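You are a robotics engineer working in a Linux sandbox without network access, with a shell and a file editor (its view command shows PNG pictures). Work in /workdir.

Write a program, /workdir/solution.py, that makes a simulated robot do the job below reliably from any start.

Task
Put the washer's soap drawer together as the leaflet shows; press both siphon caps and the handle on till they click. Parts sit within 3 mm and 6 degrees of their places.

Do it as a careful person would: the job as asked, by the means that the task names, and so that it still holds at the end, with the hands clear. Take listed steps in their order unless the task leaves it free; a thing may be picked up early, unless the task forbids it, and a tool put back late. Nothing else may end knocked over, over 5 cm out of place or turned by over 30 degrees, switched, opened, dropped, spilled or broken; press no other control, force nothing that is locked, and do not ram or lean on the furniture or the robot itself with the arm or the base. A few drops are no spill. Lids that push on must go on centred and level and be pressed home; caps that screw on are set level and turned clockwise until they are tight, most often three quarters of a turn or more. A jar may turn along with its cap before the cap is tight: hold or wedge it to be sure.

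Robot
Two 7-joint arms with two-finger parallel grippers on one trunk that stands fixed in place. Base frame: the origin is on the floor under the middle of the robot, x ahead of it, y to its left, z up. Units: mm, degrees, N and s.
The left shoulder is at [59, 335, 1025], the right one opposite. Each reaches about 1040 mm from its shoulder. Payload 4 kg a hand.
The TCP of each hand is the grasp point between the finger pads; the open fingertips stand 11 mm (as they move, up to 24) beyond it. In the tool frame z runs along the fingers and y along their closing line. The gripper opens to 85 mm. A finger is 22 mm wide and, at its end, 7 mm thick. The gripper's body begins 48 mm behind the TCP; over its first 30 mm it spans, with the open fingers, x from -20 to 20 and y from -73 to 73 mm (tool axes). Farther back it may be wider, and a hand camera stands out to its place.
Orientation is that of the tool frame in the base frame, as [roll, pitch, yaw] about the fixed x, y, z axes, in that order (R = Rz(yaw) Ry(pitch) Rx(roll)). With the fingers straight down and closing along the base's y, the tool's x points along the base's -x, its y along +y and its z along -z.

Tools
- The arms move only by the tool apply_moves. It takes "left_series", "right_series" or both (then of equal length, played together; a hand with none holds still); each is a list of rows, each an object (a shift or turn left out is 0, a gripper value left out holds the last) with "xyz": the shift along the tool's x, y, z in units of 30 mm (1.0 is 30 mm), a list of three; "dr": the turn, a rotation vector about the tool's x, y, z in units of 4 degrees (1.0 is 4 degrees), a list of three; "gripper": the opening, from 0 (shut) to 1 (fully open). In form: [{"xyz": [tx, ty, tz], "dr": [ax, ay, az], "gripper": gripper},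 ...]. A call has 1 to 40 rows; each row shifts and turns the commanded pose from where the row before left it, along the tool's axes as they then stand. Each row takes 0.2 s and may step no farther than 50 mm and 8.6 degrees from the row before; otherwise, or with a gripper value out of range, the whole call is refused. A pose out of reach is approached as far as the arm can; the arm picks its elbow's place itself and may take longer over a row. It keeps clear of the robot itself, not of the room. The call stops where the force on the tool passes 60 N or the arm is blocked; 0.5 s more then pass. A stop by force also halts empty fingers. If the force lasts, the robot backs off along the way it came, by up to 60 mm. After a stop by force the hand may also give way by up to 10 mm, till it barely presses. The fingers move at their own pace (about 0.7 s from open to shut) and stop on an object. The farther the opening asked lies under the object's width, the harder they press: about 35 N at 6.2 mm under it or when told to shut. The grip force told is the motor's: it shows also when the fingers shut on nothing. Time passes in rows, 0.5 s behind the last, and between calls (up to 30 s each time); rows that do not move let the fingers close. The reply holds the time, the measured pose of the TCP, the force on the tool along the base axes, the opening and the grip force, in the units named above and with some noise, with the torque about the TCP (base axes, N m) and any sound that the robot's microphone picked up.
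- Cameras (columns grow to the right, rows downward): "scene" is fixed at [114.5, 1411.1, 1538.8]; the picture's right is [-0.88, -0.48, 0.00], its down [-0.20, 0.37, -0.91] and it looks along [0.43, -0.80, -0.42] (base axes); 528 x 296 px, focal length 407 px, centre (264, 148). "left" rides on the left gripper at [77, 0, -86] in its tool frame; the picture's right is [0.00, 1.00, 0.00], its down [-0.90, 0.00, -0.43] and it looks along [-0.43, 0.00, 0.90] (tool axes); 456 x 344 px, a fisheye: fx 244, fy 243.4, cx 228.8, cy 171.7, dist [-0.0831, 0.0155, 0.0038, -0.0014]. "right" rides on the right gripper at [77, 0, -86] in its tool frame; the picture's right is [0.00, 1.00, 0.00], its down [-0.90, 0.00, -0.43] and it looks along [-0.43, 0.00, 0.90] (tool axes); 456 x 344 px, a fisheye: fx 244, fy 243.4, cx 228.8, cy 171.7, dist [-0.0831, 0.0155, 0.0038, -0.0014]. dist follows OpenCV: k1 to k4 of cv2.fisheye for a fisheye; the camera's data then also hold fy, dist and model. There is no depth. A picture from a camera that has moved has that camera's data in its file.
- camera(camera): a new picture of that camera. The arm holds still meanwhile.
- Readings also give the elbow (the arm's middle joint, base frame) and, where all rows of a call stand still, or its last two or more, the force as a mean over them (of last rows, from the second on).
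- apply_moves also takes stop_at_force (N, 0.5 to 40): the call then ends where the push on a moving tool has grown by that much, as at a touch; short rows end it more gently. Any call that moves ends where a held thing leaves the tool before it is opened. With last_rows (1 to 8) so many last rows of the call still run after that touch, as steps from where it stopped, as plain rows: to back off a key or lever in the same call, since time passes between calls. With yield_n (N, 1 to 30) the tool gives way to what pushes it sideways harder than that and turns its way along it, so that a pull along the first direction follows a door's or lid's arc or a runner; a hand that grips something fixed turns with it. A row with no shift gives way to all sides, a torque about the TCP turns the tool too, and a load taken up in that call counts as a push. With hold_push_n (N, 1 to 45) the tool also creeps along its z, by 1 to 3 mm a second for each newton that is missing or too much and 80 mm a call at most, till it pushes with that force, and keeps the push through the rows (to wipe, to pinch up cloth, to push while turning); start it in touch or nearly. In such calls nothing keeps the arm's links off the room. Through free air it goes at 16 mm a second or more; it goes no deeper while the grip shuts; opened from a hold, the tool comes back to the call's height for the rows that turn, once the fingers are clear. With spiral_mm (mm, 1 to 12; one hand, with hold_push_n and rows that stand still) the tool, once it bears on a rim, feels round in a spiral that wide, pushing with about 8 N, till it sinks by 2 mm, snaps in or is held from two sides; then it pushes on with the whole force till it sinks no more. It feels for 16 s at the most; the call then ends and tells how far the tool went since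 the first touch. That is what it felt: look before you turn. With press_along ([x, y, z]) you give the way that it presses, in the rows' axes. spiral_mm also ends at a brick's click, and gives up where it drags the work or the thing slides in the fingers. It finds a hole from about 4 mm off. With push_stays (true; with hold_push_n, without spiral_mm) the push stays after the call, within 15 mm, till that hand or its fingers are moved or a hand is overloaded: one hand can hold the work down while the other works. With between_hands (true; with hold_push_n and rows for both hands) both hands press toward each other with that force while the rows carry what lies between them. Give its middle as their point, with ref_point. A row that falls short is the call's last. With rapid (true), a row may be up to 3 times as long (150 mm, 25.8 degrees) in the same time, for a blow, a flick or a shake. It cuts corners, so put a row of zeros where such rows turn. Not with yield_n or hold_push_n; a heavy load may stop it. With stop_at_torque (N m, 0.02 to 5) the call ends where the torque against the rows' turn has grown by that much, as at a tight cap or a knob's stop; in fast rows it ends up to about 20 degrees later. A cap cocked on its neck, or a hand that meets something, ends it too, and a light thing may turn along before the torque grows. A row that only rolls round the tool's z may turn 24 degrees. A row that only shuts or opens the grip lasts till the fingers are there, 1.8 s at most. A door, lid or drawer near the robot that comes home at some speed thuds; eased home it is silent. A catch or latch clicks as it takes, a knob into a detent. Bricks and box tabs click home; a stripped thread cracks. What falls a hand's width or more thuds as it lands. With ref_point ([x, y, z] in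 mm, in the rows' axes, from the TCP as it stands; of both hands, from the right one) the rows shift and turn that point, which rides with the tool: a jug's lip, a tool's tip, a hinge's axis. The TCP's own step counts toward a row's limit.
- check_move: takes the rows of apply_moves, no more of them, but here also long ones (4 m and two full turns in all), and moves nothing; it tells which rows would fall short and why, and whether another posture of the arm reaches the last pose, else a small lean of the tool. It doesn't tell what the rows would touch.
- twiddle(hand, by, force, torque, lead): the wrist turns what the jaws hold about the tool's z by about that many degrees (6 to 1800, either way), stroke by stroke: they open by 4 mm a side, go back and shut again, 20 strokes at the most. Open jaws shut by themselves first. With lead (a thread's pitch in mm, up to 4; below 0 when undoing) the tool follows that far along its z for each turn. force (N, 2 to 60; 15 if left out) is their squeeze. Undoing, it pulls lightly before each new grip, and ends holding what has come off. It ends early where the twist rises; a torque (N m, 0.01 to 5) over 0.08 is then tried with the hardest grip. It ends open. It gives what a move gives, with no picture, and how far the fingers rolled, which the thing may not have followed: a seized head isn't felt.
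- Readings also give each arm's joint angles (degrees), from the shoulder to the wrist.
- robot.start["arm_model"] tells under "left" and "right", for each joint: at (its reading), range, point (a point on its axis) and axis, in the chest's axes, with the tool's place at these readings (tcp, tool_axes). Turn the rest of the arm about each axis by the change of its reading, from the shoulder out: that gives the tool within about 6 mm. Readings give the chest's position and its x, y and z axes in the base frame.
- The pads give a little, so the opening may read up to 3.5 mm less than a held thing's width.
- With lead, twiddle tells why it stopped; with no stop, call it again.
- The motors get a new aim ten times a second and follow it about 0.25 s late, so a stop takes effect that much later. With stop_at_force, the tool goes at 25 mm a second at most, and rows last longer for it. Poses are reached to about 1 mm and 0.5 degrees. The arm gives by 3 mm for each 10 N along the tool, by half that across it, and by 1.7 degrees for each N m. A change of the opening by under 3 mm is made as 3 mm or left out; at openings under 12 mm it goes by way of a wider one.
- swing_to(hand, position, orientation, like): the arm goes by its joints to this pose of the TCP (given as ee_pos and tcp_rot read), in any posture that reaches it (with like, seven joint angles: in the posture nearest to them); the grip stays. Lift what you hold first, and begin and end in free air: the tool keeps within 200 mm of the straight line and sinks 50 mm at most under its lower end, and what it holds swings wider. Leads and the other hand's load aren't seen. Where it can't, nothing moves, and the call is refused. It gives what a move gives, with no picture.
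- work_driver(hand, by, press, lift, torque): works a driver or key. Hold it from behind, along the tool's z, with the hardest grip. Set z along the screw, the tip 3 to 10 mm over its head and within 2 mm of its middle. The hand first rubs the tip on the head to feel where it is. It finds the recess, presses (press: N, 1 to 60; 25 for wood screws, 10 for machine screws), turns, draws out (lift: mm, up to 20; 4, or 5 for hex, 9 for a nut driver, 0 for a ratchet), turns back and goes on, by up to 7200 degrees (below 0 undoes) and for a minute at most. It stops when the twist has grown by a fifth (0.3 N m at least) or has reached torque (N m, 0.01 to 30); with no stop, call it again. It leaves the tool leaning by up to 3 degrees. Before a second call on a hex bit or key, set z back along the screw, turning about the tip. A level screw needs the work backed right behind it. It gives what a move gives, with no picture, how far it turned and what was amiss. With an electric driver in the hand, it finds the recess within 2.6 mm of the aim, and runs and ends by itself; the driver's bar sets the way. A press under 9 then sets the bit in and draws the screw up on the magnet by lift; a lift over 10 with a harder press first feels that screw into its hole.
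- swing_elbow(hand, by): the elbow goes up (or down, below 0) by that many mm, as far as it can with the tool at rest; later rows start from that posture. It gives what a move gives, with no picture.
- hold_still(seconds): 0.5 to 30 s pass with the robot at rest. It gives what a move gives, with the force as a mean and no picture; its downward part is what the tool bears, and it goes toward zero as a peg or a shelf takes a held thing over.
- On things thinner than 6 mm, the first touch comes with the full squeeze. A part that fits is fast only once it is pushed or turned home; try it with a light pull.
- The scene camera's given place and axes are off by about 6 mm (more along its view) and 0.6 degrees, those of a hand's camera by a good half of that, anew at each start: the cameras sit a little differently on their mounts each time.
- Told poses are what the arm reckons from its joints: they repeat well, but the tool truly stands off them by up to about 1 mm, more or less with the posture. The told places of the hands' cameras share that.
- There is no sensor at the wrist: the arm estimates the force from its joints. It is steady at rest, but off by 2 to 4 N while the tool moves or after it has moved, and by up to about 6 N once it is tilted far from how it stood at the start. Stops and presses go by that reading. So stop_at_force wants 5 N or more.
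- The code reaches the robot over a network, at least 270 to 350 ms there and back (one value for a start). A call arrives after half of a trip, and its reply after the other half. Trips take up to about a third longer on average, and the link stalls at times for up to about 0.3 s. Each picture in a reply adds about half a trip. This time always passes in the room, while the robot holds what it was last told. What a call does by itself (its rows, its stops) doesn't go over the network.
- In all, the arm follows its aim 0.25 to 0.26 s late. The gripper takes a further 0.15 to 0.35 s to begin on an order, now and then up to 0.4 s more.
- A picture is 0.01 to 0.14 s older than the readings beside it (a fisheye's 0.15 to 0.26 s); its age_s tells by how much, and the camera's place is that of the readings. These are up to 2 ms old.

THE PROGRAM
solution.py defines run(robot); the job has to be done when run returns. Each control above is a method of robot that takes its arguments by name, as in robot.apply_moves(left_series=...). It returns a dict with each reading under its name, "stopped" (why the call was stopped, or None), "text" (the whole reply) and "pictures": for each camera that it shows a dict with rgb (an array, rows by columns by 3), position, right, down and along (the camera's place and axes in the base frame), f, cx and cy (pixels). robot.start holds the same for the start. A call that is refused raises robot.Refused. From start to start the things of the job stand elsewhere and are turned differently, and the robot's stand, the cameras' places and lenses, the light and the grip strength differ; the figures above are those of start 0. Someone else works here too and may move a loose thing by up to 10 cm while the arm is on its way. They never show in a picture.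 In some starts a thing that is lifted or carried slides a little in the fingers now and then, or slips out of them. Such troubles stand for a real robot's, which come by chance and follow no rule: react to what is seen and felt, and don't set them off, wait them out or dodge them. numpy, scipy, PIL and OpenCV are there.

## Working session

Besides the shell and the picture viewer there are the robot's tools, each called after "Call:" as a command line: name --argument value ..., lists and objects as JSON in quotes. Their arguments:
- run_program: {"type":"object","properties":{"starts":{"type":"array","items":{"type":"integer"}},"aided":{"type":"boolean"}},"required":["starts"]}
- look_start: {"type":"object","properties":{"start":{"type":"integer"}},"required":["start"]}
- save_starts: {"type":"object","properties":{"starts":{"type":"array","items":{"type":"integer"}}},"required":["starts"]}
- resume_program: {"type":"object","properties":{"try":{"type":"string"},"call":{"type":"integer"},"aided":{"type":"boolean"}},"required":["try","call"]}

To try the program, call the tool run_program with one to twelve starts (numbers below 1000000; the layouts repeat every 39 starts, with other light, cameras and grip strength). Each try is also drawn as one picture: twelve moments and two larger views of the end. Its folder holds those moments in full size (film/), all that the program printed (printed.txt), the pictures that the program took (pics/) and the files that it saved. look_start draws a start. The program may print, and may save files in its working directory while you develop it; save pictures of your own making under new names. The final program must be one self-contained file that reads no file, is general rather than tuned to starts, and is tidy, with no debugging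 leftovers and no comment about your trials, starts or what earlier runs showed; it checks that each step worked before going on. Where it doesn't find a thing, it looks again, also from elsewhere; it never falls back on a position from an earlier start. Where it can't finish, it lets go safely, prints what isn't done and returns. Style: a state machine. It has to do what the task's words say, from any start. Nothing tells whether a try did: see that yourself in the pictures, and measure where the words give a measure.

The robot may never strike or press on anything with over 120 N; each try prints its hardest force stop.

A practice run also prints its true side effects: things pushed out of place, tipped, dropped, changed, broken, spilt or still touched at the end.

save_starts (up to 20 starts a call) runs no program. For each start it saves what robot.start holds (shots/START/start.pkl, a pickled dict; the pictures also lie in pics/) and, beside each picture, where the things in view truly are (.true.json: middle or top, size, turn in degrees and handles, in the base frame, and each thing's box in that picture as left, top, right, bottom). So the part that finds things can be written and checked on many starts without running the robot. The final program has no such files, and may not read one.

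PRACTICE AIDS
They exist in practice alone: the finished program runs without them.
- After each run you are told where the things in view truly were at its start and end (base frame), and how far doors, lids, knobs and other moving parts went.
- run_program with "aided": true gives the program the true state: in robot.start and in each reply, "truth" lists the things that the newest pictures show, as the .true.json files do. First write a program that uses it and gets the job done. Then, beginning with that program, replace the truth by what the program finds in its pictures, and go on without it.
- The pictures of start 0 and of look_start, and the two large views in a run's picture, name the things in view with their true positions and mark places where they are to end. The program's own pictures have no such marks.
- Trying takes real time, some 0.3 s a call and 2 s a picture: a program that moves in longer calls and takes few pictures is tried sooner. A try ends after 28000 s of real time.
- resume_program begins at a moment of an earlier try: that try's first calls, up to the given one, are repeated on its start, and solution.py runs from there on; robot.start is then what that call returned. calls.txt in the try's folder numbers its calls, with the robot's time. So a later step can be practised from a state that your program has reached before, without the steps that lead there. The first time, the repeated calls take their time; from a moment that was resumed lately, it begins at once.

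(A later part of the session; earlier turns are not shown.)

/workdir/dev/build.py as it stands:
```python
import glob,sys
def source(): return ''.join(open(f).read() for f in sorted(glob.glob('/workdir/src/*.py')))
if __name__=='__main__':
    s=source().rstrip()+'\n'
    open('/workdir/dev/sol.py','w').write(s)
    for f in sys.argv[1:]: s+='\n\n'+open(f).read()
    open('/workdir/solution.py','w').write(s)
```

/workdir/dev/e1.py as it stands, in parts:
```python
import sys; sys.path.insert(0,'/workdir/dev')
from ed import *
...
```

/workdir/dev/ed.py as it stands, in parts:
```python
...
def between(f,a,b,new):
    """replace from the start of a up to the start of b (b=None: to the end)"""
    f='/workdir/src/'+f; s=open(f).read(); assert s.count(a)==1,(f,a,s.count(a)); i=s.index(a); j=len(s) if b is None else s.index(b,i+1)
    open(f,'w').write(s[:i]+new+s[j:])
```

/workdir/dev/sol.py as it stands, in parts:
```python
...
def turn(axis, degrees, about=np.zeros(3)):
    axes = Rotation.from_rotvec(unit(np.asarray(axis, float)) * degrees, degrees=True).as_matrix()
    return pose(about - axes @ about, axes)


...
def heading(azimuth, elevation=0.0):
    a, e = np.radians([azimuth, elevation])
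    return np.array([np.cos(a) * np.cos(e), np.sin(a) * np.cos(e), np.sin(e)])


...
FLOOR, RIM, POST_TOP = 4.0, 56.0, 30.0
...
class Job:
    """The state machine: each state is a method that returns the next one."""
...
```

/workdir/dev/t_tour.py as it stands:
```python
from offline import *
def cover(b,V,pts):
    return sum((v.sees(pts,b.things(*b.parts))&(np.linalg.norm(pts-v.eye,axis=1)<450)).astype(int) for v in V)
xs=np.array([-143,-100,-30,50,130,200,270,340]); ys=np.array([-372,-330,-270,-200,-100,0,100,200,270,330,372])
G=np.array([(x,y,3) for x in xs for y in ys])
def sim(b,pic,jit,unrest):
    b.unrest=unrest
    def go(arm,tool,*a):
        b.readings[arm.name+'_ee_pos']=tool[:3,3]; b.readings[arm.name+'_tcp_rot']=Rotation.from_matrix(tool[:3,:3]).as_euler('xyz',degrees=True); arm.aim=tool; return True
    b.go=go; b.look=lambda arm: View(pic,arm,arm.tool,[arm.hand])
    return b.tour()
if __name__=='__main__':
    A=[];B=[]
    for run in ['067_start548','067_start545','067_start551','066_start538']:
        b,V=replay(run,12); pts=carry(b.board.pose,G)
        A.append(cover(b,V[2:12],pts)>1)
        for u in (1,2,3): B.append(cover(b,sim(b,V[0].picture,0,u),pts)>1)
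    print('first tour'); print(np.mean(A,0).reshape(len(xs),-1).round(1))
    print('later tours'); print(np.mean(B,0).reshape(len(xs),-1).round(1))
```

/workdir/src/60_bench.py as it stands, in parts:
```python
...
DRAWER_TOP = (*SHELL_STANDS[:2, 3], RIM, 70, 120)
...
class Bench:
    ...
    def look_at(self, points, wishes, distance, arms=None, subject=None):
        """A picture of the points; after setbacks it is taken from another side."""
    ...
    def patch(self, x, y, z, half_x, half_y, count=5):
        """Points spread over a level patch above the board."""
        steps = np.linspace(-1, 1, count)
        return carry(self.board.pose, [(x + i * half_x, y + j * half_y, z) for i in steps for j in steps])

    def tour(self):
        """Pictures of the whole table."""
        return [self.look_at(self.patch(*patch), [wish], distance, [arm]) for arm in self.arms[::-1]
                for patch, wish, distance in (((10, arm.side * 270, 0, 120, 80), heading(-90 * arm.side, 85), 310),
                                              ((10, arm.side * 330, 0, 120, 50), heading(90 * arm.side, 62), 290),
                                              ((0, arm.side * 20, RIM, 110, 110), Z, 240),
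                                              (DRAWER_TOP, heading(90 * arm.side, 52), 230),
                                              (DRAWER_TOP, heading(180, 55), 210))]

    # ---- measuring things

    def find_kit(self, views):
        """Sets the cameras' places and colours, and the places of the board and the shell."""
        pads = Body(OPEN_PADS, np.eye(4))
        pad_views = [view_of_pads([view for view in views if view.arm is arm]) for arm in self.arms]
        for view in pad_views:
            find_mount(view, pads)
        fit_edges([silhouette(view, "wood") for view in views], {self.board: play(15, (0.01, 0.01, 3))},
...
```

```bash
cd /workdir/dev; export OMP_NUM_THREADS=1 OPENBLAS_NUM_THREADS=1; cat > /tmp/e.py <<'EOF'
import sys; sys.path.insert(0,'/workdir/dev')
from ed import *
between('60_bench.py', "    def tour(self):", "    # ---- measuring things", '''    def tour(self):
        """Pictures of the whole table; after setbacks its near and its far corners get a closer look in turn."""
        views = []
        for arm in self.arms[::-1]:
            corner = (-100 if self.unrest % 2 else 270, arm.side * 290, 0, 55, 90)
            stops = [(corner, heading(azimuth * arm.side, 65), 260) for azimuth in (90, 180) if self.unrest] + [
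                ((10, arm.side * 270, 0, 120, 80), heading(-90 * arm.side, 85), 310),
                ((10, arm.side * 330, 0, 120, 50), heading(90 * arm.side, 62), 290),
                ((0, arm.side * 20, RIM, 110, 110), Z, 240),
                (DRAWER_TOP, heading(90 * arm.side, 52), 230),
                (DRAWER_TOP, heading(180, 55), 210)]
            views += [self.look_at(self.patch(*patch), [wish], distance, [arm]) for patch, wish, distance in stops]
        return views

''')
EOF
python3 /tmp/e.py; sed -i 's/for u in (1,2,3): B.append(cover(b,sim(b,V\[0\].picture,0,u),pts)>1)/B.append([cover(b,sim(b,V[0].picture,0,u),pts)>1 for u in (1,2)])/; s/print(.later tours.); print(np.mean(B,0).reshape(len(xs),-1).round(1))/[print(x.reshape(len(xs),-1).round(1)) for x in np.mean(B,0)]/; s/print(.first tour.); print(np.mean(A,0).reshape(len(xs),-1).round(1))/pass/' t_tour.py; time python3 t_tour.py
```

```text
[[1.  1.  1.  1.  1.  1.  1.  1.  1.  1.  1. ]
 [1.  1.  1.  1.  1.  1.  1.  1.  1.  1.  1. ]
 [1.  1.  1.  1.  1.  1.  1.  1.  1.  1.  1. ]
 [1.  1.  1.  1.  0.  0.  0.  0.  1.  1.  1. ]
 [0.8 1.  1.  1.  0.  0.  0.5 1.  1.  1.  1. ]
 [1.  1.  1.  0.  0.  0.  0.  0.  1.  0.8 1. ]
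 [0.8 1.  1.  0.  0.  0.  0.  0.  0.  1.  0.8]
 [0.  0.  0.  0.  0.  0.  0.  0.  0.  0.  0. ]]
[[1.  1.  0.8 1.  1.  1.  1.  1.  1.  1.  0. ]
 [1.  1.  1.  1.  1.  1.  1.  1.  1.  1.  0.8]
 [1.  1.  1.  1.  1.  1.  1.  1.  1.  1.  1. ]
 [1.  1.  1.  1.  0.  0.  0.  0.  1.  1.  1. ]
 [1.  1.  1.  1.  0.  0.  0.5 1.  1.  1.  1. ]
 [1.  1.  1.  0.  0.  0.  0.  0.  1.  1.  1. ]
 [1.  1.  1.  0.  0.  0.  0.  0.  1.  1.  1. ]
 [1.  1.  1.  0.2 0.  0.  0.  0.2 1.  1.  1. ]]
real	0m37.647s
user	0m37.432s
sys	0m0.176s
```

```bash
cd /workdir/dev; cat > x_tour.py <<'EOF'
# ---- practice only: the table is searched again twice at the start
_stock0 = Job.take_stock
_AGAIN = [2]
def take_stock(job):
    r = _stock0(job)
    if _AGAIN[0]:
        _AGAIN[0] -= 1; job.bench.unrest = 2 - _AGAIN[0]
        return job.search
    if _AGAIN[0] == 0 and len(_AGAIN) == 1: _AGAIN.append(0); job.bench.unrest = 0
    return r
Job.take_stock = take_stock
EOF
python3 build.py trace.py x_tour.py
```

```text
(no output)
```

Call:
run_program --starts '[555,556,557,558,560,562,564,565,566,567,568,569]' --aided true

```text
start 555: the program ran to its end; ended at 1422 s after 605 calls; force stops 0; side effects: none; picture: runs/068_start555/film.png
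truly, at the start (base frame, mm): long divider middle [528.0, -120.0, 785.0], turned -90.0 degrees; short divider middle [713.0, -310.0, 784.0], turned -90.0 degrees; gel flap middle [713.0, -390.0, 784.0], turned -90.0 degrees; sieve middle [613.0, -310.0, 784.0], turned -90.0 degrees; short divider middle [613.0, -390.0, 784.0], turned -90.0 degrees; softener cover middle [532.0, 183.0, 763.0], turned 177.0 degrees; front panel middle [678.0, 200.0, 790.0], turned 180.0 degrees; siphon cap middle [687.0, -423.0, 761.0], turned 16.0 degrees; siphon cap middle [723.0, -358.0, 761.0], turned -159.0 degrees; drawer handle middle [716.0, 71.0, 758.0], turned 178.0 degrees; soap drawer job board middle [628.0, -100.0, 752.0], turned -90.0 degrees; soap drawer shell middle [683.0, -116.0, 778.0], turned -90.0 degrees
truly, at the end (base frame, mm): long divider middle [683.0, -121.0, 789.0], turned -90.0 degrees; short divider middle [650.0, -101.0, 788.0], turned -90.0 degrees; gel flap middle [717.0, -81.0, 788.0], turned -89.0 degrees; sieve middle [717.0, -206.0, 788.0], turned -90.0 degrees; short divider middle [649.0, -171.0, 788.0], turned -90.0 degrees; softener cover middle [649.0, -52.0, 813.0], turned -90.0 degrees; front panel middle [684.0, 8.0, 790.0], turned -180.0 degrees; siphon cap middle [649.0, -71.0, 775.0], turned -120.0 degrees; siphon cap middle [649.0, -136.0, 775.0], turned -45.0 degrees; drawer handle middle [684.0, 27.0, 795.0], turned -180.0 degrees
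The drawer is put together.

start 556: the program ran to its end; ended at 1522 s after 607 calls; force stops 0; side effects: none; picture: runs/068_start556/film.png
truly, at the start (base frame, mm): long divider middle [378.0, -70.0, 785.0], turned -90.0 degrees; short divider middle [563.0, -260.0, 784.0], turned -90.0 degrees; gel flap middle [563.0, -340.0, 784.0], turned -90.0 degrees; sieve middle [463.0, -260.0, 784.0], turned -90.0 degrees; short divider middle [463.0, -340.0, 784.0], turned -90.0 degrees; softener cover middle [381.0, 116.0, 763.0], turned -151.0 degrees; front panel middle [528.0, 250.0, 790.0], turned 180.0 degrees; siphon cap middle [339.0, -119.0, 761.0], turned 176.0 degrees; siphon cap middle [356.0, -414.0, 751.0], turned 108.0 degrees; drawer handle middle [373.0, 208.0, 758.0], turned 19.0 degrees; soap drawer job board middle [478.0, -50.0, 752.0], turned -90.0 degrees; soap drawer shell middle [533.0, -66.0, 778.0], turned -90.0 degrees; soap drawer leaflet middle [735.0, -50.0, 873.0], turned -90.0 degrees
truly, at the end (base frame, mm): long divider middle [533.0, -71.0, 789.0], turned -90.0 degrees; short divider middle [499.0, -51.0, 788.0], turned -90.0 degrees; gel flap middle [566.0, -31.0, 788.0], turned -90.0 degrees; sieve middle [567.0, -156.0, 788.0], turned -90.0 degrees; short divider middle [499.0, -121.0, 788.0], turned -90.0 degrees; softener cover middle [498.0, -2.0, 813.0], turned -90.0 degrees; front panel middle [533.0, 58.0, 790.0], turned -180.0 degrees; siphon cap middle [499.0, -86.0, 775.0], turned 74.0 degrees; drawer handle middle [533.0, 77.0, 795.0], turned -180.0 degrees
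The drawer is put together.

start 557: the program ran to its end; ended at 1333 s after 566 calls; force stops 0; side effects: none; picture: runs/068_start557/film.png
truly, at the start (base frame, mm): long divider middle [428.0, -20.0, 785.0], turned -90.0 degrees; short divider middle [613.0, -210.0, 784.0], turned -90.0 degrees; gel flap middle [613.0, -290.0, 784.0], turned -90.0 degrees; sieve middle [513.0, -210.0, 784.0], turned -90.0 degrees; short divider middle [513.0, -290.0, 784.0], turned -90.0 degrees; softener cover middle [433.0, 226.0, 763.0], turned -90.0 degrees; front panel middle [578.0, 300.0, 790.0], turned 180.0 degrees; siphon cap middle [533.0, -333.0, 760.0], turned -25.0 degrees; siphon cap middle [394.0, -287.0, 761.0], turned -17.0 degrees; drawer handle middle [546.0, 171.0, 758.0], turned 155.0 degrees; soap drawer job board middle [528.0, 0.0, 752.0], turned -90.0 degrees; soap drawer shell middle [583.0, -16.0, 778.0], turned -90.0 degrees; soap drawer leaflet middle [785.0, 0.0, 873.0], turned -90.0 degrees
truly, at the end (base frame, mm): long divider middle [583.0, -21.0, 789.0], turned -90.0 degrees; short divider middle [549.0, -1.0, 788.0], turned -90.0 degrees; gel flap middle [618.0, 19.0, 788.0], turned -90.0 degrees; sieve middle [618.0, -106.0, 788.0], turned -90.0 degrees; short divider middle [549.0, -71.0, 788.0], turned -90.0 degrees; softener cover middle [549.0, 48.0, 813.0], turned -90.0 degrees; front panel middle [583.0, 108.0, 790.0], turned -180.0 degrees; siphon cap middle [550.0, -36.0, 775.0], turned -83.0 degrees; siphon cap middle [549.0, 29.0, 775.0], turned 113.0 degrees; drawer handle middle [583.0, 127.0, 795.0], turned -180.0 degrees
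The drawer is put together.

start 558: the program ran to its end; ended at 1536 s after 639 calls; force stops 0; side effects: none; picture: runs/068_start558/film.png
truly, at the start (base frame, mm): long divider middle [378.0, 30.0, 785.0], turned -90.0 degrees; short divider middle [563.0, -160.0, 784.0], turned -90.0 degrees; gel flap middle [563.0, -240.0, 784.0], turned -90.0 degrees; sieve middle [463.0, -160.0, 784.0], turned -90.0 degrees; short divider middle [463.0, -240.0, 784.0], turned -90.0 degrees; softener cover middle [371.0, 378.0, 761.0], turned -178.0 degrees; front panel middle [528.0, 350.0, 790.0], turned 180.0 degrees; siphon cap middle [431.0, 165.0, 761.0], turned -85.0 degrees; siphon cap middle [427.0, -200.0, 761.0], turned -119.0 degrees; drawer handle middle [492.0, 271.0, 758.0], turned -139.0 degrees; soap drawer shell middle [533.0, 34.0, 778.0], turned -90.0 degrees; soap drawer job board middle [478.0, 50.0, 752.0], turned -90.0 degrees; soap drawer leaflet middle [735.0, 50.0, 873.0], turned -90.0 degrees
truly, at the end (base frame, mm): long divider middle [534.0, 29.0, 789.0], turned -90.0 degrees; short divider middle [500.0, 49.0, 788.0], turned -90.0 degrees; gel flap middle [568.0, 69.0, 788.0], turned 90.0 degrees; sieve middle [568.0, -56.0, 788.0], turned -90.0 degrees; short divider middle [499.0, -21.0, 788.0], turned 90.0 degrees; softener cover middle [501.0, 99.0, 813.0], turned -90.0 degrees; front panel middle [535.0, 158.0, 790.0], turned 180.0 degrees; siphon cap middle [500.0, 14.0, 775.0], turned 68.0 degrees; siphon cap middle [500.0, 79.0, 775.0], turned 12.0 degrees; drawer handle middle [535.0, 176.0, 795.0], turned 180.0 degrees
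recheck: the siphon cap is not seen in its place
The drawer is put together.

start 560: the program ran to its end; ended at 1631 s after 667 calls; force stops 0; side effects: none; picture: runs/068_start560/film.png
truly, at the start (base frame, mm): long divider middle [378.0, -120.0, 785.0], turned -90.0 degrees; short divider middle [563.0, -310.0, 784.0], turned -90.0 degrees; gel flap middle [563.0, -390.0, 784.0], turned -90.0 degrees; sieve middle [463.0, -310.0, 784.0], turned -90.0 degrees; short divider middle [463.0, -390.0, 784.0], turned -90.0 degrees; softener cover middle [380.0, 172.0, 763.0], turned 165.0 degrees; front panel middle [528.0, 200.0, 790.0], turned 180.0 degrees; siphon cap middle [397.0, -474.0, 751.0], turned 165.0 degrees; siphon cap middle [512.0, -339.0, 761.0], turned -19.0 degrees; drawer handle middle [488.0, 77.0, 758.0], turned -55.0 degrees; soap drawer shell middle [533.0, -116.0, 778.0], turned -90.0 degrees; soap drawer job board middle [478.0, -100.0, 752.0], turned -90.0 degrees
truly, at the end (base frame, mm): long divider middle [533.0, -121.0, 789.0], turned -90.0 degrees; short divider middle [499.0, -101.0, 788.0], turned -90.0 degrees; gel flap middle [567.0, -82.0, 788.0], turned 90.0 degrees; sieve middle [566.0, -207.0, 788.0], turned -90.0 degrees; short divider middle [499.0, -171.0, 788.0], turned -90.0 degrees; softener cover middle [499.0, -51.0, 813.0], turned -90.0 degrees; front panel middle [533.0, 8.0, 790.0], turned 180.0 degrees; siphon cap middle [499.0, -71.0, 775.0], turned 123.0 degrees; siphon cap middle [499.0, -136.0, 775.0], turned -40.0 degrees; drawer handle middle [533.0, 27.0, 795.0], turned 180.0 degrees
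aim: the gel flap left the fingers
The drawer is put together.

start 562: the program ran to its end; ended at 1434 s after 585 calls; force stops 0; side effects: none; picture: runs/068_start562/film.png
truly, at the start (base frame, mm): long divider middle [478.0, 30.0, 785.0], turned -90.0 degrees; short divider middle [663.0, -160.0, 784.0], turned -90.0 degrees; gel flap middle [663.0, -240.0, 784.0], turned -90.0 degrees; sieve middle [563.0, -160.0, 784.0], turned -90.0 degrees; short divider middle [563.0, -240.0, 784.0], turned -90.0 degrees; softener cover middle [487.0, 342.0, 763.0], turned 98.0 degrees; front panel middle [628.0, 350.0, 790.0], turned 180.0 degrees; siphon cap middle [695.0, -320.0, 751.0], turned -119.0 degrees; siphon cap middle [660.0, -198.0, 761.0], turned 0.0 degrees; drawer handle middle [524.0, 224.0, 758.0], turned -163.0 degrees; soap drawer job board middle [578.0, 50.0, 752.0], turned -90.0 degrees; soap drawer shell middle [633.0, 34.0, 778.0], turned -90.0 degrees
truly, at the end (base frame, mm): long divider middle [634.0, 29.0, 789.0], turned -90.0 degrees; short divider middle [600.0, 49.0, 788.0], turned -90.0 degrees; gel flap middle [668.0, 69.0, 788.0], turned -90.0 degrees; sieve middle [667.0, -56.0, 788.0], turned -90.0 degrees; short divider middle [599.0, -21.0, 788.0], turned -90.0 degrees; softener cover middle [601.0, 98.0, 813.0], turned -90.0 degrees; front panel middle [635.0, 158.0, 790.0], turned 180.0 degrees; siphon cap middle [600.0, 79.0, 775.0], turned 79.0 degrees; siphon cap middle [600.0, 14.0, 775.0], turned 30.0 degrees; drawer handle middle [635.0, 177.0, 795.0], turned 180.0 degrees
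The drawer is put together.

start 564: the program ran to its end; ended at 1654 s after 637 calls; force stops 0; side effects: none; picture: runs/068_start564/film.png
truly, at the start (base frame, mm): long divider middle [328.0, 30.0, 785.0], turned -90.0 degrees; short divider middle [513.0, -160.0, 784.0], turned -90.0 degrees; gel flap middle [513.0, -240.0, 784.0], turned -90.0 degrees; sieve middle [413.0, -160.0, 784.0], turned -90.0 degrees; short divider middle [413.0, -240.0, 784.0], turned -90.0 degrees; softener cover middle [333.0, 276.0, 763.0], turned -90.0 degrees; front panel middle [478.0, 350.0, 790.0], turned 180.0 degrees; siphon cap middle [351.0, -212.0, 761.0], turned 131.0 degrees; siphon cap middle [547.0, -278.0, 761.0], turned -30.0 degrees; drawer handle middle [367.0, 71.0, 758.0], turned 86.0 degrees; soap drawer shell middle [483.0, 34.0, 778.0], turned -90.0 degrees; soap drawer job board middle [428.0, 50.0, 752.0], turned -90.0 degrees; soap drawer leaflet middle [682.0, 65.0, 873.0], turned -90.0 degrees
truly, at the end (base frame, mm): long divider middle [484.0, 28.0, 789.0], turned -90.0 degrees; short divider middle [450.0, 49.0, 788.0], turned -90.0 degrees; gel flap middle [518.0, 68.0, 788.0], turned -89.0 degrees; sieve middle [517.0, -57.0, 788.0], turned -90.0 degrees; short divider middle [449.0, -21.0, 788.0], turned -91.0 degrees; softener cover middle [450.0, 98.0, 813.0], turned -90.0 degrees; front panel middle [484.0, 158.0, 790.0], turned 180.0 degrees; siphon cap middle [450.0, 79.0, 775.0], turned 98.0 degrees; siphon cap middle [450.0, 14.0, 775.0], turned 79.0 degrees; drawer handle middle [484.0, 177.0, 795.0], turned 180.0 degrees
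set_down: the siphon cap left the fingers
The drawer is put together.

start 565: the program ran to its end; ended at 1588 s after 664 calls; force stops 0; side effects: none; picture: runs/068_start565/film.png
truly, at the start (base frame, mm): long divider middle [478.0, -120.0, 785.0], turned -90.0 degrees; short divider middle [663.0, -310.0, 784.0], turned -90.0 degrees; gel flap middle [663.0, -390.0, 784.0], turned -90.0 degrees; sieve middle [563.0, -310.0, 784.0], turned -90.0 degrees; short divider middle [563.0, -390.0, 784.0], turned -90.0 degrees; softener cover middle [516.0, 81.0, 763.0], turned -124.0 degrees; front panel middle [628.0, 200.0, 790.0], turned 180.0 degrees; siphon cap middle [510.0, -473.0, 751.0], turned -134.0 degrees; siphon cap middle [573.0, -466.0, 751.0], turned -149.0 degrees; drawer handle middle [482.0, 202.0, 758.0], turned 115.0 degrees; soap drawer job board middle [578.0, -100.0, 752.0], turned -90.0 degrees; soap drawer shell middle [633.0, -116.0, 778.0], turned -90.0 degrees
truly, at the end (base frame, mm): long divider middle [633.0, -121.0, 789.0], turned -90.0 degrees; short divider middle [599.0, -101.0, 788.0], turned -90.0 degrees; gel flap middle [667.0, -81.0, 788.0], turned -90.0 degrees; sieve middle [667.0, -205.0, 788.0], turned -91.0 degrees; short divider middle [599.0, -170.0, 788.0], turned -90.0 degrees; softener cover middle [599.0, -50.0, 813.0], turned -90.0 degrees; front panel middle [634.0, 8.0, 790.0], turned 180.0 degrees; siphon cap middle [600.0, -71.0, 775.0], turned -84.0 degrees; siphon cap middle [599.0, -136.0, 775.0], turned -97.0 degrees; drawer handle middle [634.0, 27.0, 795.0], turned 180.0 degrees
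The drawer is put together.

start 566: the program ran to its end; ended at 1519 s after 617 calls; force stops 0; side effects: none; picture: runs/068_start566/film.png
truly, at the start (base frame, mm): long divider middle [328.0, 30.0, 785.0], turned -90.0 degrees; short divider middle [513.0, -160.0, 784.0], turned -90.0 degrees; gel flap middle [513.0, -240.0, 784.0], turned -90.0 degrees; sieve middle [413.0, -160.0, 784.0], turned -90.0 degrees; short divider middle [413.0, -240.0, 784.0], turned -90.0 degrees; softener cover middle [337.0, 259.0, 763.0], turned 158.0 degrees; front panel middle [478.0, 350.0, 790.0], turned 180.0 degrees; siphon cap middle [436.0, -287.0, 761.0], turned 97.0 degrees; siphon cap middle [538.0, -311.0, 751.0], turned -48.0 degrees; drawer handle middle [457.0, 237.0, 758.0], turned -35.0 degrees; soap drawer shell middle [483.0, 34.0, 778.0], turned -90.0 degrees; soap drawer leaflet middle [686.0, 43.0, 873.0], turned -89.0 degrees; soap drawer job board middle [428.0, 50.0, 752.0], turned -90.0 degrees
truly, at the end (base frame, mm): long divider middle [484.0, 29.0, 789.0], turned -90.0 degrees; short divider middle [450.0, 49.0, 788.0], turned -90.0 degrees; gel flap middle [518.0, 69.0, 788.0], turned -89.0 degrees; sieve middle [518.0, -56.0, 788.0], turned -90.0 degrees; short divider middle [450.0, -21.0, 788.0], turned -90.0 degrees; softener cover middle [450.0, 98.0, 813.0], turned -90.0 degrees; front panel middle [483.0, 158.0, 790.0], turned -180.0 degrees; siphon cap middle [450.0, 14.0, 775.0], turned 77.0 degrees; siphon cap middle [450.0, 79.0, 775.0], turned 30.0 degrees; drawer handle middle [483.0, 177.0, 795.0], turned -180.0 degrees
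The drawer is put together.

start 567: the program ran to its end; ended at 1385 s after 589 calls; force stops 0; side effects: none; picture: runs/068_start567/film.png
truly, at the start (base frame, mm): long divider middle [428.0, 30.0, 785.0], turned -90.0 degrees; short divider middle [613.0, -160.0, 784.0], turned -90.0 degrees; gel flap middle [613.0, -240.0, 784.0], turned -90.0 degrees; sieve middle [513.0, -160.0, 784.0], turned -90.0 degrees; short divider middle [513.0, -240.0, 784.0], turned -90.0 degrees; softener cover middle [483.0, 271.0, 763.0], turned 109.0 degrees; front panel middle [578.0, 350.0, 790.0], turned 180.0 degrees; siphon cap middle [445.0, -209.0, 761.0], turned -16.0 degrees; siphon cap middle [464.0, -322.0, 751.0], turned 174.0 degrees; drawer handle middle [610.0, 220.0, 758.0], turned -174.0 degrees; soap drawer shell middle [583.0, 34.0, 778.0], turned -90.0 degrees; soap drawer job board middle [528.0, 50.0, 752.0], turned -90.0 degrees; soap drawer leaflet middle [788.0, 37.0, 873.0], turned -88.0 degrees
truly, at the end (base frame, mm): long divider middle [583.0, 29.0, 789.0], turned -90.0 degrees; short divider middle [549.0, 49.0, 788.0], turned -90.0 degrees; gel flap middle [617.0, 69.0, 788.0], turned 90.0 degrees; sieve middle [616.0, -56.0, 788.0], turned -90.0 degrees; short divider middle [549.0, -21.0, 788.0], turned -90.0 degrees; softener cover middle [550.0, 99.0, 813.0], turned -90.0 degrees; front panel middle [583.0, 158.0, 790.0], turned 180.0 degrees; siphon cap middle [549.0, 79.0, 775.0], turned -13.0 degrees; siphon cap middle [549.0, 14.0, 775.0], turned -89.0 degrees; drawer handle middle [583.0, 176.0, 795.0], turned 180.0 degrees
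The drawer is put together.

start 568: the program ran to its end; ended at 1411 s after 591 calls; force stops 0; side effects: none; picture: runs/068_start568/film.png
truly, at the start (base frame, mm): long divider middle [378.0, -70.0, 785.0], turned -90.0 degrees; short divider middle [563.0, -260.0, 784.0], turned -90.0 degrees; gel flap middle [563.0, -340.0, 784.0], turned -90.0 degrees; sieve middle [463.0, -260.0, 784.0], turned -90.0 degrees; short divider middle [463.0, -340.0, 784.0], turned -90.0 degrees; softener cover middle [378.0, 100.0, 763.0], turned 8.0 degrees; front panel middle [528.0, 250.0, 790.0], turned 180.0 degrees; siphon cap middle [553.0, -389.0, 761.0], turned -90.0 degrees; siphon cap middle [450.0, -405.0, 756.0], turned -63.0 degrees; drawer handle middle [415.0, -58.0, 758.0], turned -85.0 degrees; soap drawer job board middle [478.0, -50.0, 752.0], turned -90.0 degrees; soap drawer shell middle [533.0, -66.0, 778.0], turned -90.0 degrees; soap drawer leaflet middle [735.0, -50.0, 873.0], turned -90.0 degrees
truly, at the end (base frame, mm): long divider middle [533.0, -71.0, 789.0], turned -90.0 degrees; short divider middle [500.0, -51.0, 788.0], turned -90.0 degrees; gel flap middle [568.0, -31.0, 788.0], turned -90.0 degrees; sieve middle [568.0, -156.0, 788.0], turned -90.0 degrees; short divider middle [500.0, -121.0, 788.0], turned -90.0 degrees; softener cover middle [500.0, -2.0, 813.0], turned -90.0 degrees; front panel middle [533.0, 58.0, 790.0], turned -180.0 degrees; siphon cap middle [500.0, -21.0, 775.0], turned 120.0 degrees; siphon cap middle [500.0, -86.0, 775.0], turned 104.0 degrees; drawer handle middle [533.0, 76.0, 795.0], turned -180.0 degrees
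The drawer is put together.

start 569: the program ran to its end; ended at 1603 s after 664 calls; force stops 0; side effects: none; picture: runs/068_start569/film.png
truly, at the start (base frame, mm): long divider middle [478.0, 30.0, 785.0], turned -90.0 degrees; short divider middle [663.0, -160.0, 784.0], turned -90.0 degrees; gel flap middle [663.0, -240.0, 784.0], turned -90.0 degrees; sieve middle [563.0, -160.0, 784.0], turned -90.0 degrees; short divider middle [563.0, -240.0, 784.0], turned -90.0 degrees; softener cover middle [515.0, 238.0, 763.0], turned 10.0 degrees; front panel middle [628.0, 350.0, 790.0], turned 180.0 degrees; siphon cap middle [500.0, -194.0, 761.0], turned -13.0 degrees; siphon cap middle [535.0, -118.0, 761.0], turned 76.0 degrees; drawer handle middle [710.0, 319.0, 758.0], turned 180.0 degrees; soap drawer job board middle [578.0, 50.0, 752.0], turned -90.0 degrees; soap drawer shell middle [633.0, 34.0, 778.0], turned -90.0 degrees
truly, at the end (base frame, mm): long divider middle [634.0, 29.0, 789.0], turned -90.0 degrees; short divider middle [600.0, 49.0, 788.0], turned -90.0 degrees; gel flap middle [668.0, 69.0, 788.0], turned -90.0 degrees; sieve middle [667.0, -56.0, 788.0], turned -90.0 degrees; short divider middle [600.0, -21.0, 788.0], turned -90.0 degrees; softener cover middle [600.0, 99.0, 813.0], turned -90.0 degrees; front panel middle [634.0, 158.0, 790.0], turned -180.0 degrees; siphon cap middle [600.0, 79.0, 775.0], turned 34.0 degrees; siphon cap middle [600.0, 14.0, 775.0], turned 176.0 degrees; drawer handle middle [634.0, 177.0, 795.0], turned -180.0 degrees
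set_down: the siphon cap left the fingers
The drawer is put together.
```

```bash
cd /workdir; for d in runs/068_*; do f=$d/log.txt; echo "$(basename $d) snaps=$(grep -c 'heard:.*snap' $f) home=$(grep -c '== press_home' $f) recheck=$(grep -c '== recheck' $f) slot=$(grep -c '== feel_for' $f) thud=$(grep -c thud $f) unseen=$(grep -c 'spot.*False None' $f) swings=$(grep -c swing_to $d/calls.txt)"; done; F='s/head pan, tilt: \[[^]]*\]\( | \)\?//; s/the force on the tool changed by as much as was asked.*/FORCE/'; grep -B22 -A22 "not seen in its place" runs/068_start558/log.txt | grep -v "short left\|short right\|bore" | sed "$F" | cut -c1-200
```

```text
068_start555 snaps=3 home=0 recheck=0 slot=0 thud=0 unseen=0 swings=0
068_start556 snaps=3 home=0 recheck=0 slot=0 thud=0 unseen=0 swings=0
068_start557 snaps=3 home=0 recheck=0 slot=0 thud=0 unseen=0 swings=0
068_start558 snaps=3 home=1 recheck=2 slot=0 thud=0 unseen=0 swings=0
068_start560 snaps=3 home=0 recheck=1 slot=0 thud=0 unseen=0 swings=0
068_start562 snaps=3 home=0 recheck=0 slot=0 thud=0 unseen=0 swings=0
068_start564 snaps=3 home=0 recheck=0 slot=0 thud=0 unseen=0 swings=0
068_start565 snaps=3 home=2 recheck=0 slot=0 thud=0 unseen=0 swings=0
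068_start566 snaps=3 home=1 recheck=0 slot=0 thud=0 unseen=0 swings=0
068_start567 snaps=3 home=0 recheck=0 slot=0 thud=0 unseen=0 swings=0
068_start568 snaps=3 home=1 recheck=0 slot=0 thud=0 unseen=0 swings=0
068_start569 snaps=3 home=2 recheck=0 slot=0 thud=1 unseen=0 swings=0
  reach [0.92] [0.3, 0.5, 0.2, 0.2, 0.0, 0.0] [-0.9, 0.4, -0.2]
== take [siphon cap] t=721 cpu=141 views=59 call=275
   call l 7 {'stop_at_force': 10} F [-1.0, 1.0, 0.0] open 31.7 0.0  
   call l 3  F [-0.0, 1.0, 1.0] open 21.6 29.8  
   call l 7 {'stop_at_force': 11} F [-0.0, 0.0, -0.0] open 21.6 29.4  
== aim [siphon cap] t=729 cpu=141 views=59 call=279
  gauge siphon cap 0.78 moved [-0.6, -0.6, 0.5, 0.1, 0.5, -0.0] to place [-1.2, -0.5, 37.2, -0.0, 0.7, -0.1] shell [0.0, -0.1, 0.0, 0.0, -0.0, -0.0] [-0.2, -0.2, 1.0] [59, 60]
== fit [siphon cap] t=743 cpu=143 views=61 call=286
   call l 3  F [-0.0, 0.0, 2.0] open 21.6 30.0 [0.3, -0.2, 31.2, -0.2, 0.0, -0.1] 
   call l 12 {'stop_at_force': 12} F [1.0, -0.0, 1.0] open 21.6 29.5 [-0.1, -0.4, 16.1, -0.2, 0.0, -0.1] 
   call l 8 {'stop_at_force': 14} F [-1.0, -0.0, 5.0] open 21.6 30.4 [0.4, -0.3, 2.5, -0.2, 0.0, -0.1] 
== press [siphon cap] t=752 cpu=143 views=61 call=289
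   call l 3  F [-3.0, 1.0, 10.0] open 21.6 29.9 [0.9, -0.3, 2.4, -0.2, 0.1, -0.2] 
   call l 3  F [-2.0, 1.0, 15.0] open 21.6 30.1 [1.0, -0.5, 2.3, -0.3, -0.1, -0.2] 
   call l 3  F [-2.0, 0.0, 18.0] open 21.6 29.7 [1.2, -0.7, 1.3, -0.5, -0.2, -0.2] 
   call l 3  F [-2.0, 0.0, 18.0] open 21.6 29.7 [1.4, -0.5, -1.1, -0.5, -0.2, -0.2] 
   call l 3  F [-2.0, 0.0, 19.0] open 21.6 30.1 [2.1, -0.8, -3.7, -0.5, -0.3, -0.2] 
== release [siphon cap] t=760 cpu=143 views=61 call=295
== check [siphon cap] t=768 cpu=143 views=61 call=299
  gauge siphon cap 0.75 moved [0.4, -0.1, 2.7, 0.1, -0.1, 0.0] to place [0.4, -0.1, 2.7, 0.0, -0.1, 0.0] shell [-0.0, 0.0, -0.1, 0.0, 0.0, -0.0] [-0.7, 0.2, 1.1] [61, 62]
== recheck [siphon cap] t=768 cpu=144 views=63 call=301
  gauge siphon cap 0.81 moved [0.3, -0.3, 2.4, -0.1, -0.1, -0.0] to place [0.3, -0.3, 2.4, -0.1, -0.1, -0.0] shell [0.0, -0.0, 0.0, 0.0, 0.0, 0.0] [-0.5, 0.0, 1.0] [61, 62, 63, 64, 65]
!! recheck: the siphon cap is not seen in its place
== recover [siphon cap] t=800 cpu=148 views=66 call=313
== choose_part [siphon cap] t=800 cpu=148 views=66 call=313
== find [siphon cap] t=800 cpu=148 views=66 call=313
  spot siphon cap True [21.8, -36.0, 27.1] [0.0, 0.01, -1.0] [0.87] [-0.7, 0.1, 0.8] [66, 67]
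== size_up [siphon cap] t=817 cpu=150 views=68 call=320
== press_home [siphon cap] t=817 cpu=151 views=68 call=320
   call l 3  F [1.0, -1.0, 0.0] open 0.0 24.8  
   call l 7 {'stop_at_force': 10} F [0.0, 1.0, 1.0] open 0.0 23.9  
   call l 3  F [-3.0, 4.0, 25.0] open 0.0 20.1  heard: snap
== check [siphon cap] t=858 cpu=151 views=68 call=340
  gauge siphon cap 0.84 moved [-3.1, -1.5, -2.8, -1.0, 2.5, -0.0] to place [-3.2, -1.5, -2.8, -1.0, 2.5, -0.0] shell [0.1, 0.0, -0.0, -0.0, -0.0, 0.0] [-3.3, -0.2, -3.4] [68, 69]
== recheck [siphon cap] t=858 cpu=152 views=70 call=342
  gauge siphon cap 0.77 moved [-0.1, 0.2, 0.8, 0.0, 0.1, -0.0] to place [-0.1, 0.2, 0.8, 0.0, 0.1, -0.0] shell [0.0, -0.0, -0.0, 0.0, -0.0, 0.0] [-1.0, 0.7, 0.2] [68, 69, 70, 71, 72]
== done [siphon cap] t=890 cpu=156 views=73 call=353
== choose_part [siphon cap] t=890 cpu=156 views=73 call=353
== find [long divider] t=890 cpu=156 views=73 call=353
  spot long divider True [-99.4, -19.5, 36.3] [-0.0, -0.02, -1.0] [0.91] [0.1, 0.4, 0.9] [73]
== size_up [long divider] t=898 cpu=157 views=74 call=356
== choose_grip [long divider] t=898 cpu=157 views=74 call=356
  plan left final w 4 tilts [1.0, 0.0] slack [24.0, 37.0] room [8.0, 8.0] to [56.0, -21.0, 4.0]
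```

```bash
cd /workdir/dev; python3 build.py; cd ..; cp solution.py tmp/clean_069.py; python3 -m py_compile solution.py && echo ok; grep -n -i "truth\|debug\|trial\|pickle\|open(\|TODO\|earlier\|practice\|sleep\|print(" solution.py | cut -c1-160; echo; grep -n "#" solution.py | grep -v "# ----" | cut -c1-190; diff tmp/clean_065.py solution.py | grep -c "^[<>]"; wc -l solution.py; sed -n '185,266p' src/20_shapes.py
```

```text
ok
2059:                print(f"{state.__name__}: {trouble}")
2064:        print("Not done: " + ", ".join(missing) if missing else "The drawer is put together.")

287:# The board's frame lies in the middle of its top, with the leaflet toward +x and the drawer's
288:# front toward +y.  The frames of the parts lie in the middle of their feet.
491:        if colour == "black":  # grey in the shade is as dark as black in the light
697:# The wrist's distance from the shoulder, the forearm's roll, the wrist's bend and twist, and the axis of the bend.
2246:        bench.put_shell(shell, bench.shell.pose)  # these pictures show it badly
34
2402 solution.py
# The board's frame lies in the middle of its top, with the leaflet toward +x and the drawer's
# front toward +y.  The frames of the parts lie in the middle of their feet.

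NEAR_SLOTS, FAR_SLOTS, ROW = (20, -50), (40, -85), 34
POSTS = ((-ROW, 50), (-ROW, -15))
FLOOR, RIM, POST_TOP = 4.0, 56.0, 30.0
CAP_LENGTH, CAP_RADIUS = 38.0, 11.0
HOLE_HEIGHT, PEG_LENGTH = 45.0, 7.0
PLATE_RACKS = ((-15, -290), (85, -210), (-15, -210), (85, -290))

BOARD = Shape([(-140, 140, -340, 340, -10, 0)], spacing=6)
TABLE = Shape([(-155, 360, -385, 385, -40, -10)], spacing=20)
SURROUNDS = Shape(mirrored([(-155, 900, 530, 900, -40, 170), (260, 900, 370, 530, -40, 140)], 1), spacing=100)
RACKS = Shape(
    [box for x, y in PLATE_RACKS for box in cheeks(x, y, 40, 2.5, 8.5, (0, 12))]
    + [box for y in (-35, 65) for box in cheeks(-100, y, 30, 2.5, 8.5, (0, 12), along=1)]
    + [box for x in (-15, 115) for box in cheeks(x, 304, 24, 4.5, 10.5, (0, 14))]
    + [box for y in (-90, 50) for box in cheeks(55, y, 40, 71, 79, (0, 12), along=1)]
    + cheeks(60, 210, 94, 4, 12, (0, 10)) + [(*span, 206, 214, 0, 10) for span in ((13, 21), (29, 91), (99, 107))]
    + [(15, 95, -151, -143, 0, 12)])
SHEET_WITH_FRAME = Shape([(0, 4, -210, 210, 0, 298), (-0.4, 0, -200.5, 200.5, 7.5, 265)], spacing=8)
LEAFLET = Shape([(-1, 14, -211, 211, -1, 300)] + [(x, x + 56, -211, 211, 0.58 * x - 7, 0.58 * x + 33) for x in (0, 56, 112)],
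                spacing=8)
LEAFLET_STANDS = shift(160, 0, -3.6) @ turn(Y, 30)
SHELL = Shape(
    mirrored([(66, 70, -120, 120, 0, RIM)], 0) + mirrored([(-70, 70, 116, 120, 0, RIM)], 1)
    + [(-70, 70, -120, 120, 0, FLOOR), (-35, 35, 120, 124.5, 0, 54), (-45, 45, 124.5, 128, 0, 54),
       (-52, 52, 120, 128, 0, 5.5)]
    + [box for y in NEAR_SLOTS for box in cheeks(-63, y, 6, 2.5, 5.5, (FLOOR, 48))]
    + [box for y in FAR_SLOTS for box in cheeks(63, y, 6, 2.5, 5.5, (FLOOR, 48))]
    + [box for y in (-113, 113) for box in cheeks(0, y, 6, 2.5, 5.5, (FLOOR, 48), along=1)],
    rods=[(x, y, FLOOR, POST_TOP, 4.2) for x, y in POSTS])
SHELL_STANDS = shift(55, -20)
CAP = Shape(rods=[(0, 0, 0, CAP_LENGTH - 2, CAP_RADIUS), (0, 0, CAP_LENGTH - 2, CAP_LENGTH, CAP_RADIUS - 1.8)])
LONG_DIVIDER = Shape(
    [(-115.5, 115.5, -2, 2, 0, 52), (-33, 3, -2, 2, 52, 70)]
    + [box for x in NEAR_SLOTS for box in cheeks(x, 5, 6, 2.5, 5.5, (2, 45), along=1)]
    + [box for x in FAR_SLOTS for box in cheeks(x, -5, 6, 2.5, 5.5, (2, 45), along=1)])
TAB = (-12.5, 12.5, -2, 2, 48, 68)
PLATE = Shape([(-31.3, 31.3, -2, 2, 0, 48), TAB], spacing=2.5)
SIEVE = Shape([(-31.3, 31.3, -2, 2, 0, 7), TAB, (-31.3, 31.3, -2, 2, 41, 48)] + mirrored([(23.5, 31.3, -2, 2, 7, 41)], 0),
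              spacing=2.5)
COVER = Shape([(-47, 47, -35, 35, 6, 9), (-29.5, -3, -5.5, 5.5, 9, 26)] + mirrored([(42.5, 45.5, -30.5, 30.5, 0, 6)], 0)
              + mirrored([(-45.5, 45.5, 27.5, 30.5, 0, 6)], 1), holes=[((22, 0, 9), Z, 16), ((22, 0, 6), -Z, 16)])
PANEL = Shape(
    [(-80, 80, -4, 4, 0, 80)] + mirrored([(45.5, 50, -12, -4, 6, 54), (38.5, 50, -12, -8.5, 6, 54)], 0),
    holes=[((x, 4 * side, HOLE_HEIGHT), side * Y, 3.5) for x in (-35, 35) for side in (-1, 1)])
HANDLE = Shape([(-50, 50, -8, 8, 21, 35)], spacing=2.5, rounding=2.7,
               rods=[rod for x in (-35, 35) for rod in ((x, 0, PEG_LENGTH, 21, 7), (x, 0, 0, PEG_LENGTH, 2.8))])


# ------------------------------------------------------------------ the hand, in its tool frame

FULL_OPENING = 85.0
EYE = pose((77, 0, -86), np.column_stack([Y, heading(180, -25.5), heading(180, 64.5)]))
JAWS = Shape([(-11, 11, -30, 30, 0, 20)], spacing=7)
OPEN_PADS = Lines(mirrored([(-11.1, 8.4, 42.7, 42.7, 10.2, 10.2), (-11.1, -11.1, 42.7, 42.7, -25, 10.2),
                            (8.4, 8.4, 42.8, 51.3, 10.2, 10.2), (8.4, 8.4, 45.9, 45.9, -25, 10.2)], 1))


def fingertip(opening):
    """How far the fingertips stand beyond the TCP."""
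    return np.sqrt(57.0 ** 2 - (opening / 2 - 6.5) ** 2) - 33.0


@lru_cache(maxsize=None)
def hand_shape(opening):
    half, tip = opening / 2, fingertip(opening)
    knuckle, crank = np.array([half + 25, tip - 50]), np.array([56 + opening / 7, -64 - opening * 0.28])
    boxes = [(-11, 11, half, half + 7.5, tip - 37.5, tip), (-8, 8, half, half + 13, tip - 38, tip - 5),
             (-14, 14, half + 2, half + 17, tip - 50, tip - 37), (-14, 14, half + 2, half + 26, tip - 55, tip - 42)]
    for share in np.linspace(0, 1, 6):
        y, z = knuckle + (crank - knuckle) * share
        boxes.append((-14, 14, y - 7, y + 7, z - 7, z + 7))
        y, z = (half + 10) * (1 - share) + 13 * share, (tip - 55) * (1 - share) - 80 * share
        boxes.append((-19, 19, y - 7, y + 7, z - 7, z + 7))
    return Shape(mirrored(boxes, 1) + [(-20, 20, -28, 28, -70, -48), (-20, 20, -44, 44, -100, -62),
                                       (-59, -30, -16, 16, -122, -79), (62, 99, -17, 17, -115, -79),
                                       (35, 65, -17, 17, -126, -100), (35, 84, -47, 47, -168, -141)],
                 rods=[(0, 0, -320, -98, 42)], spacing=6)
```

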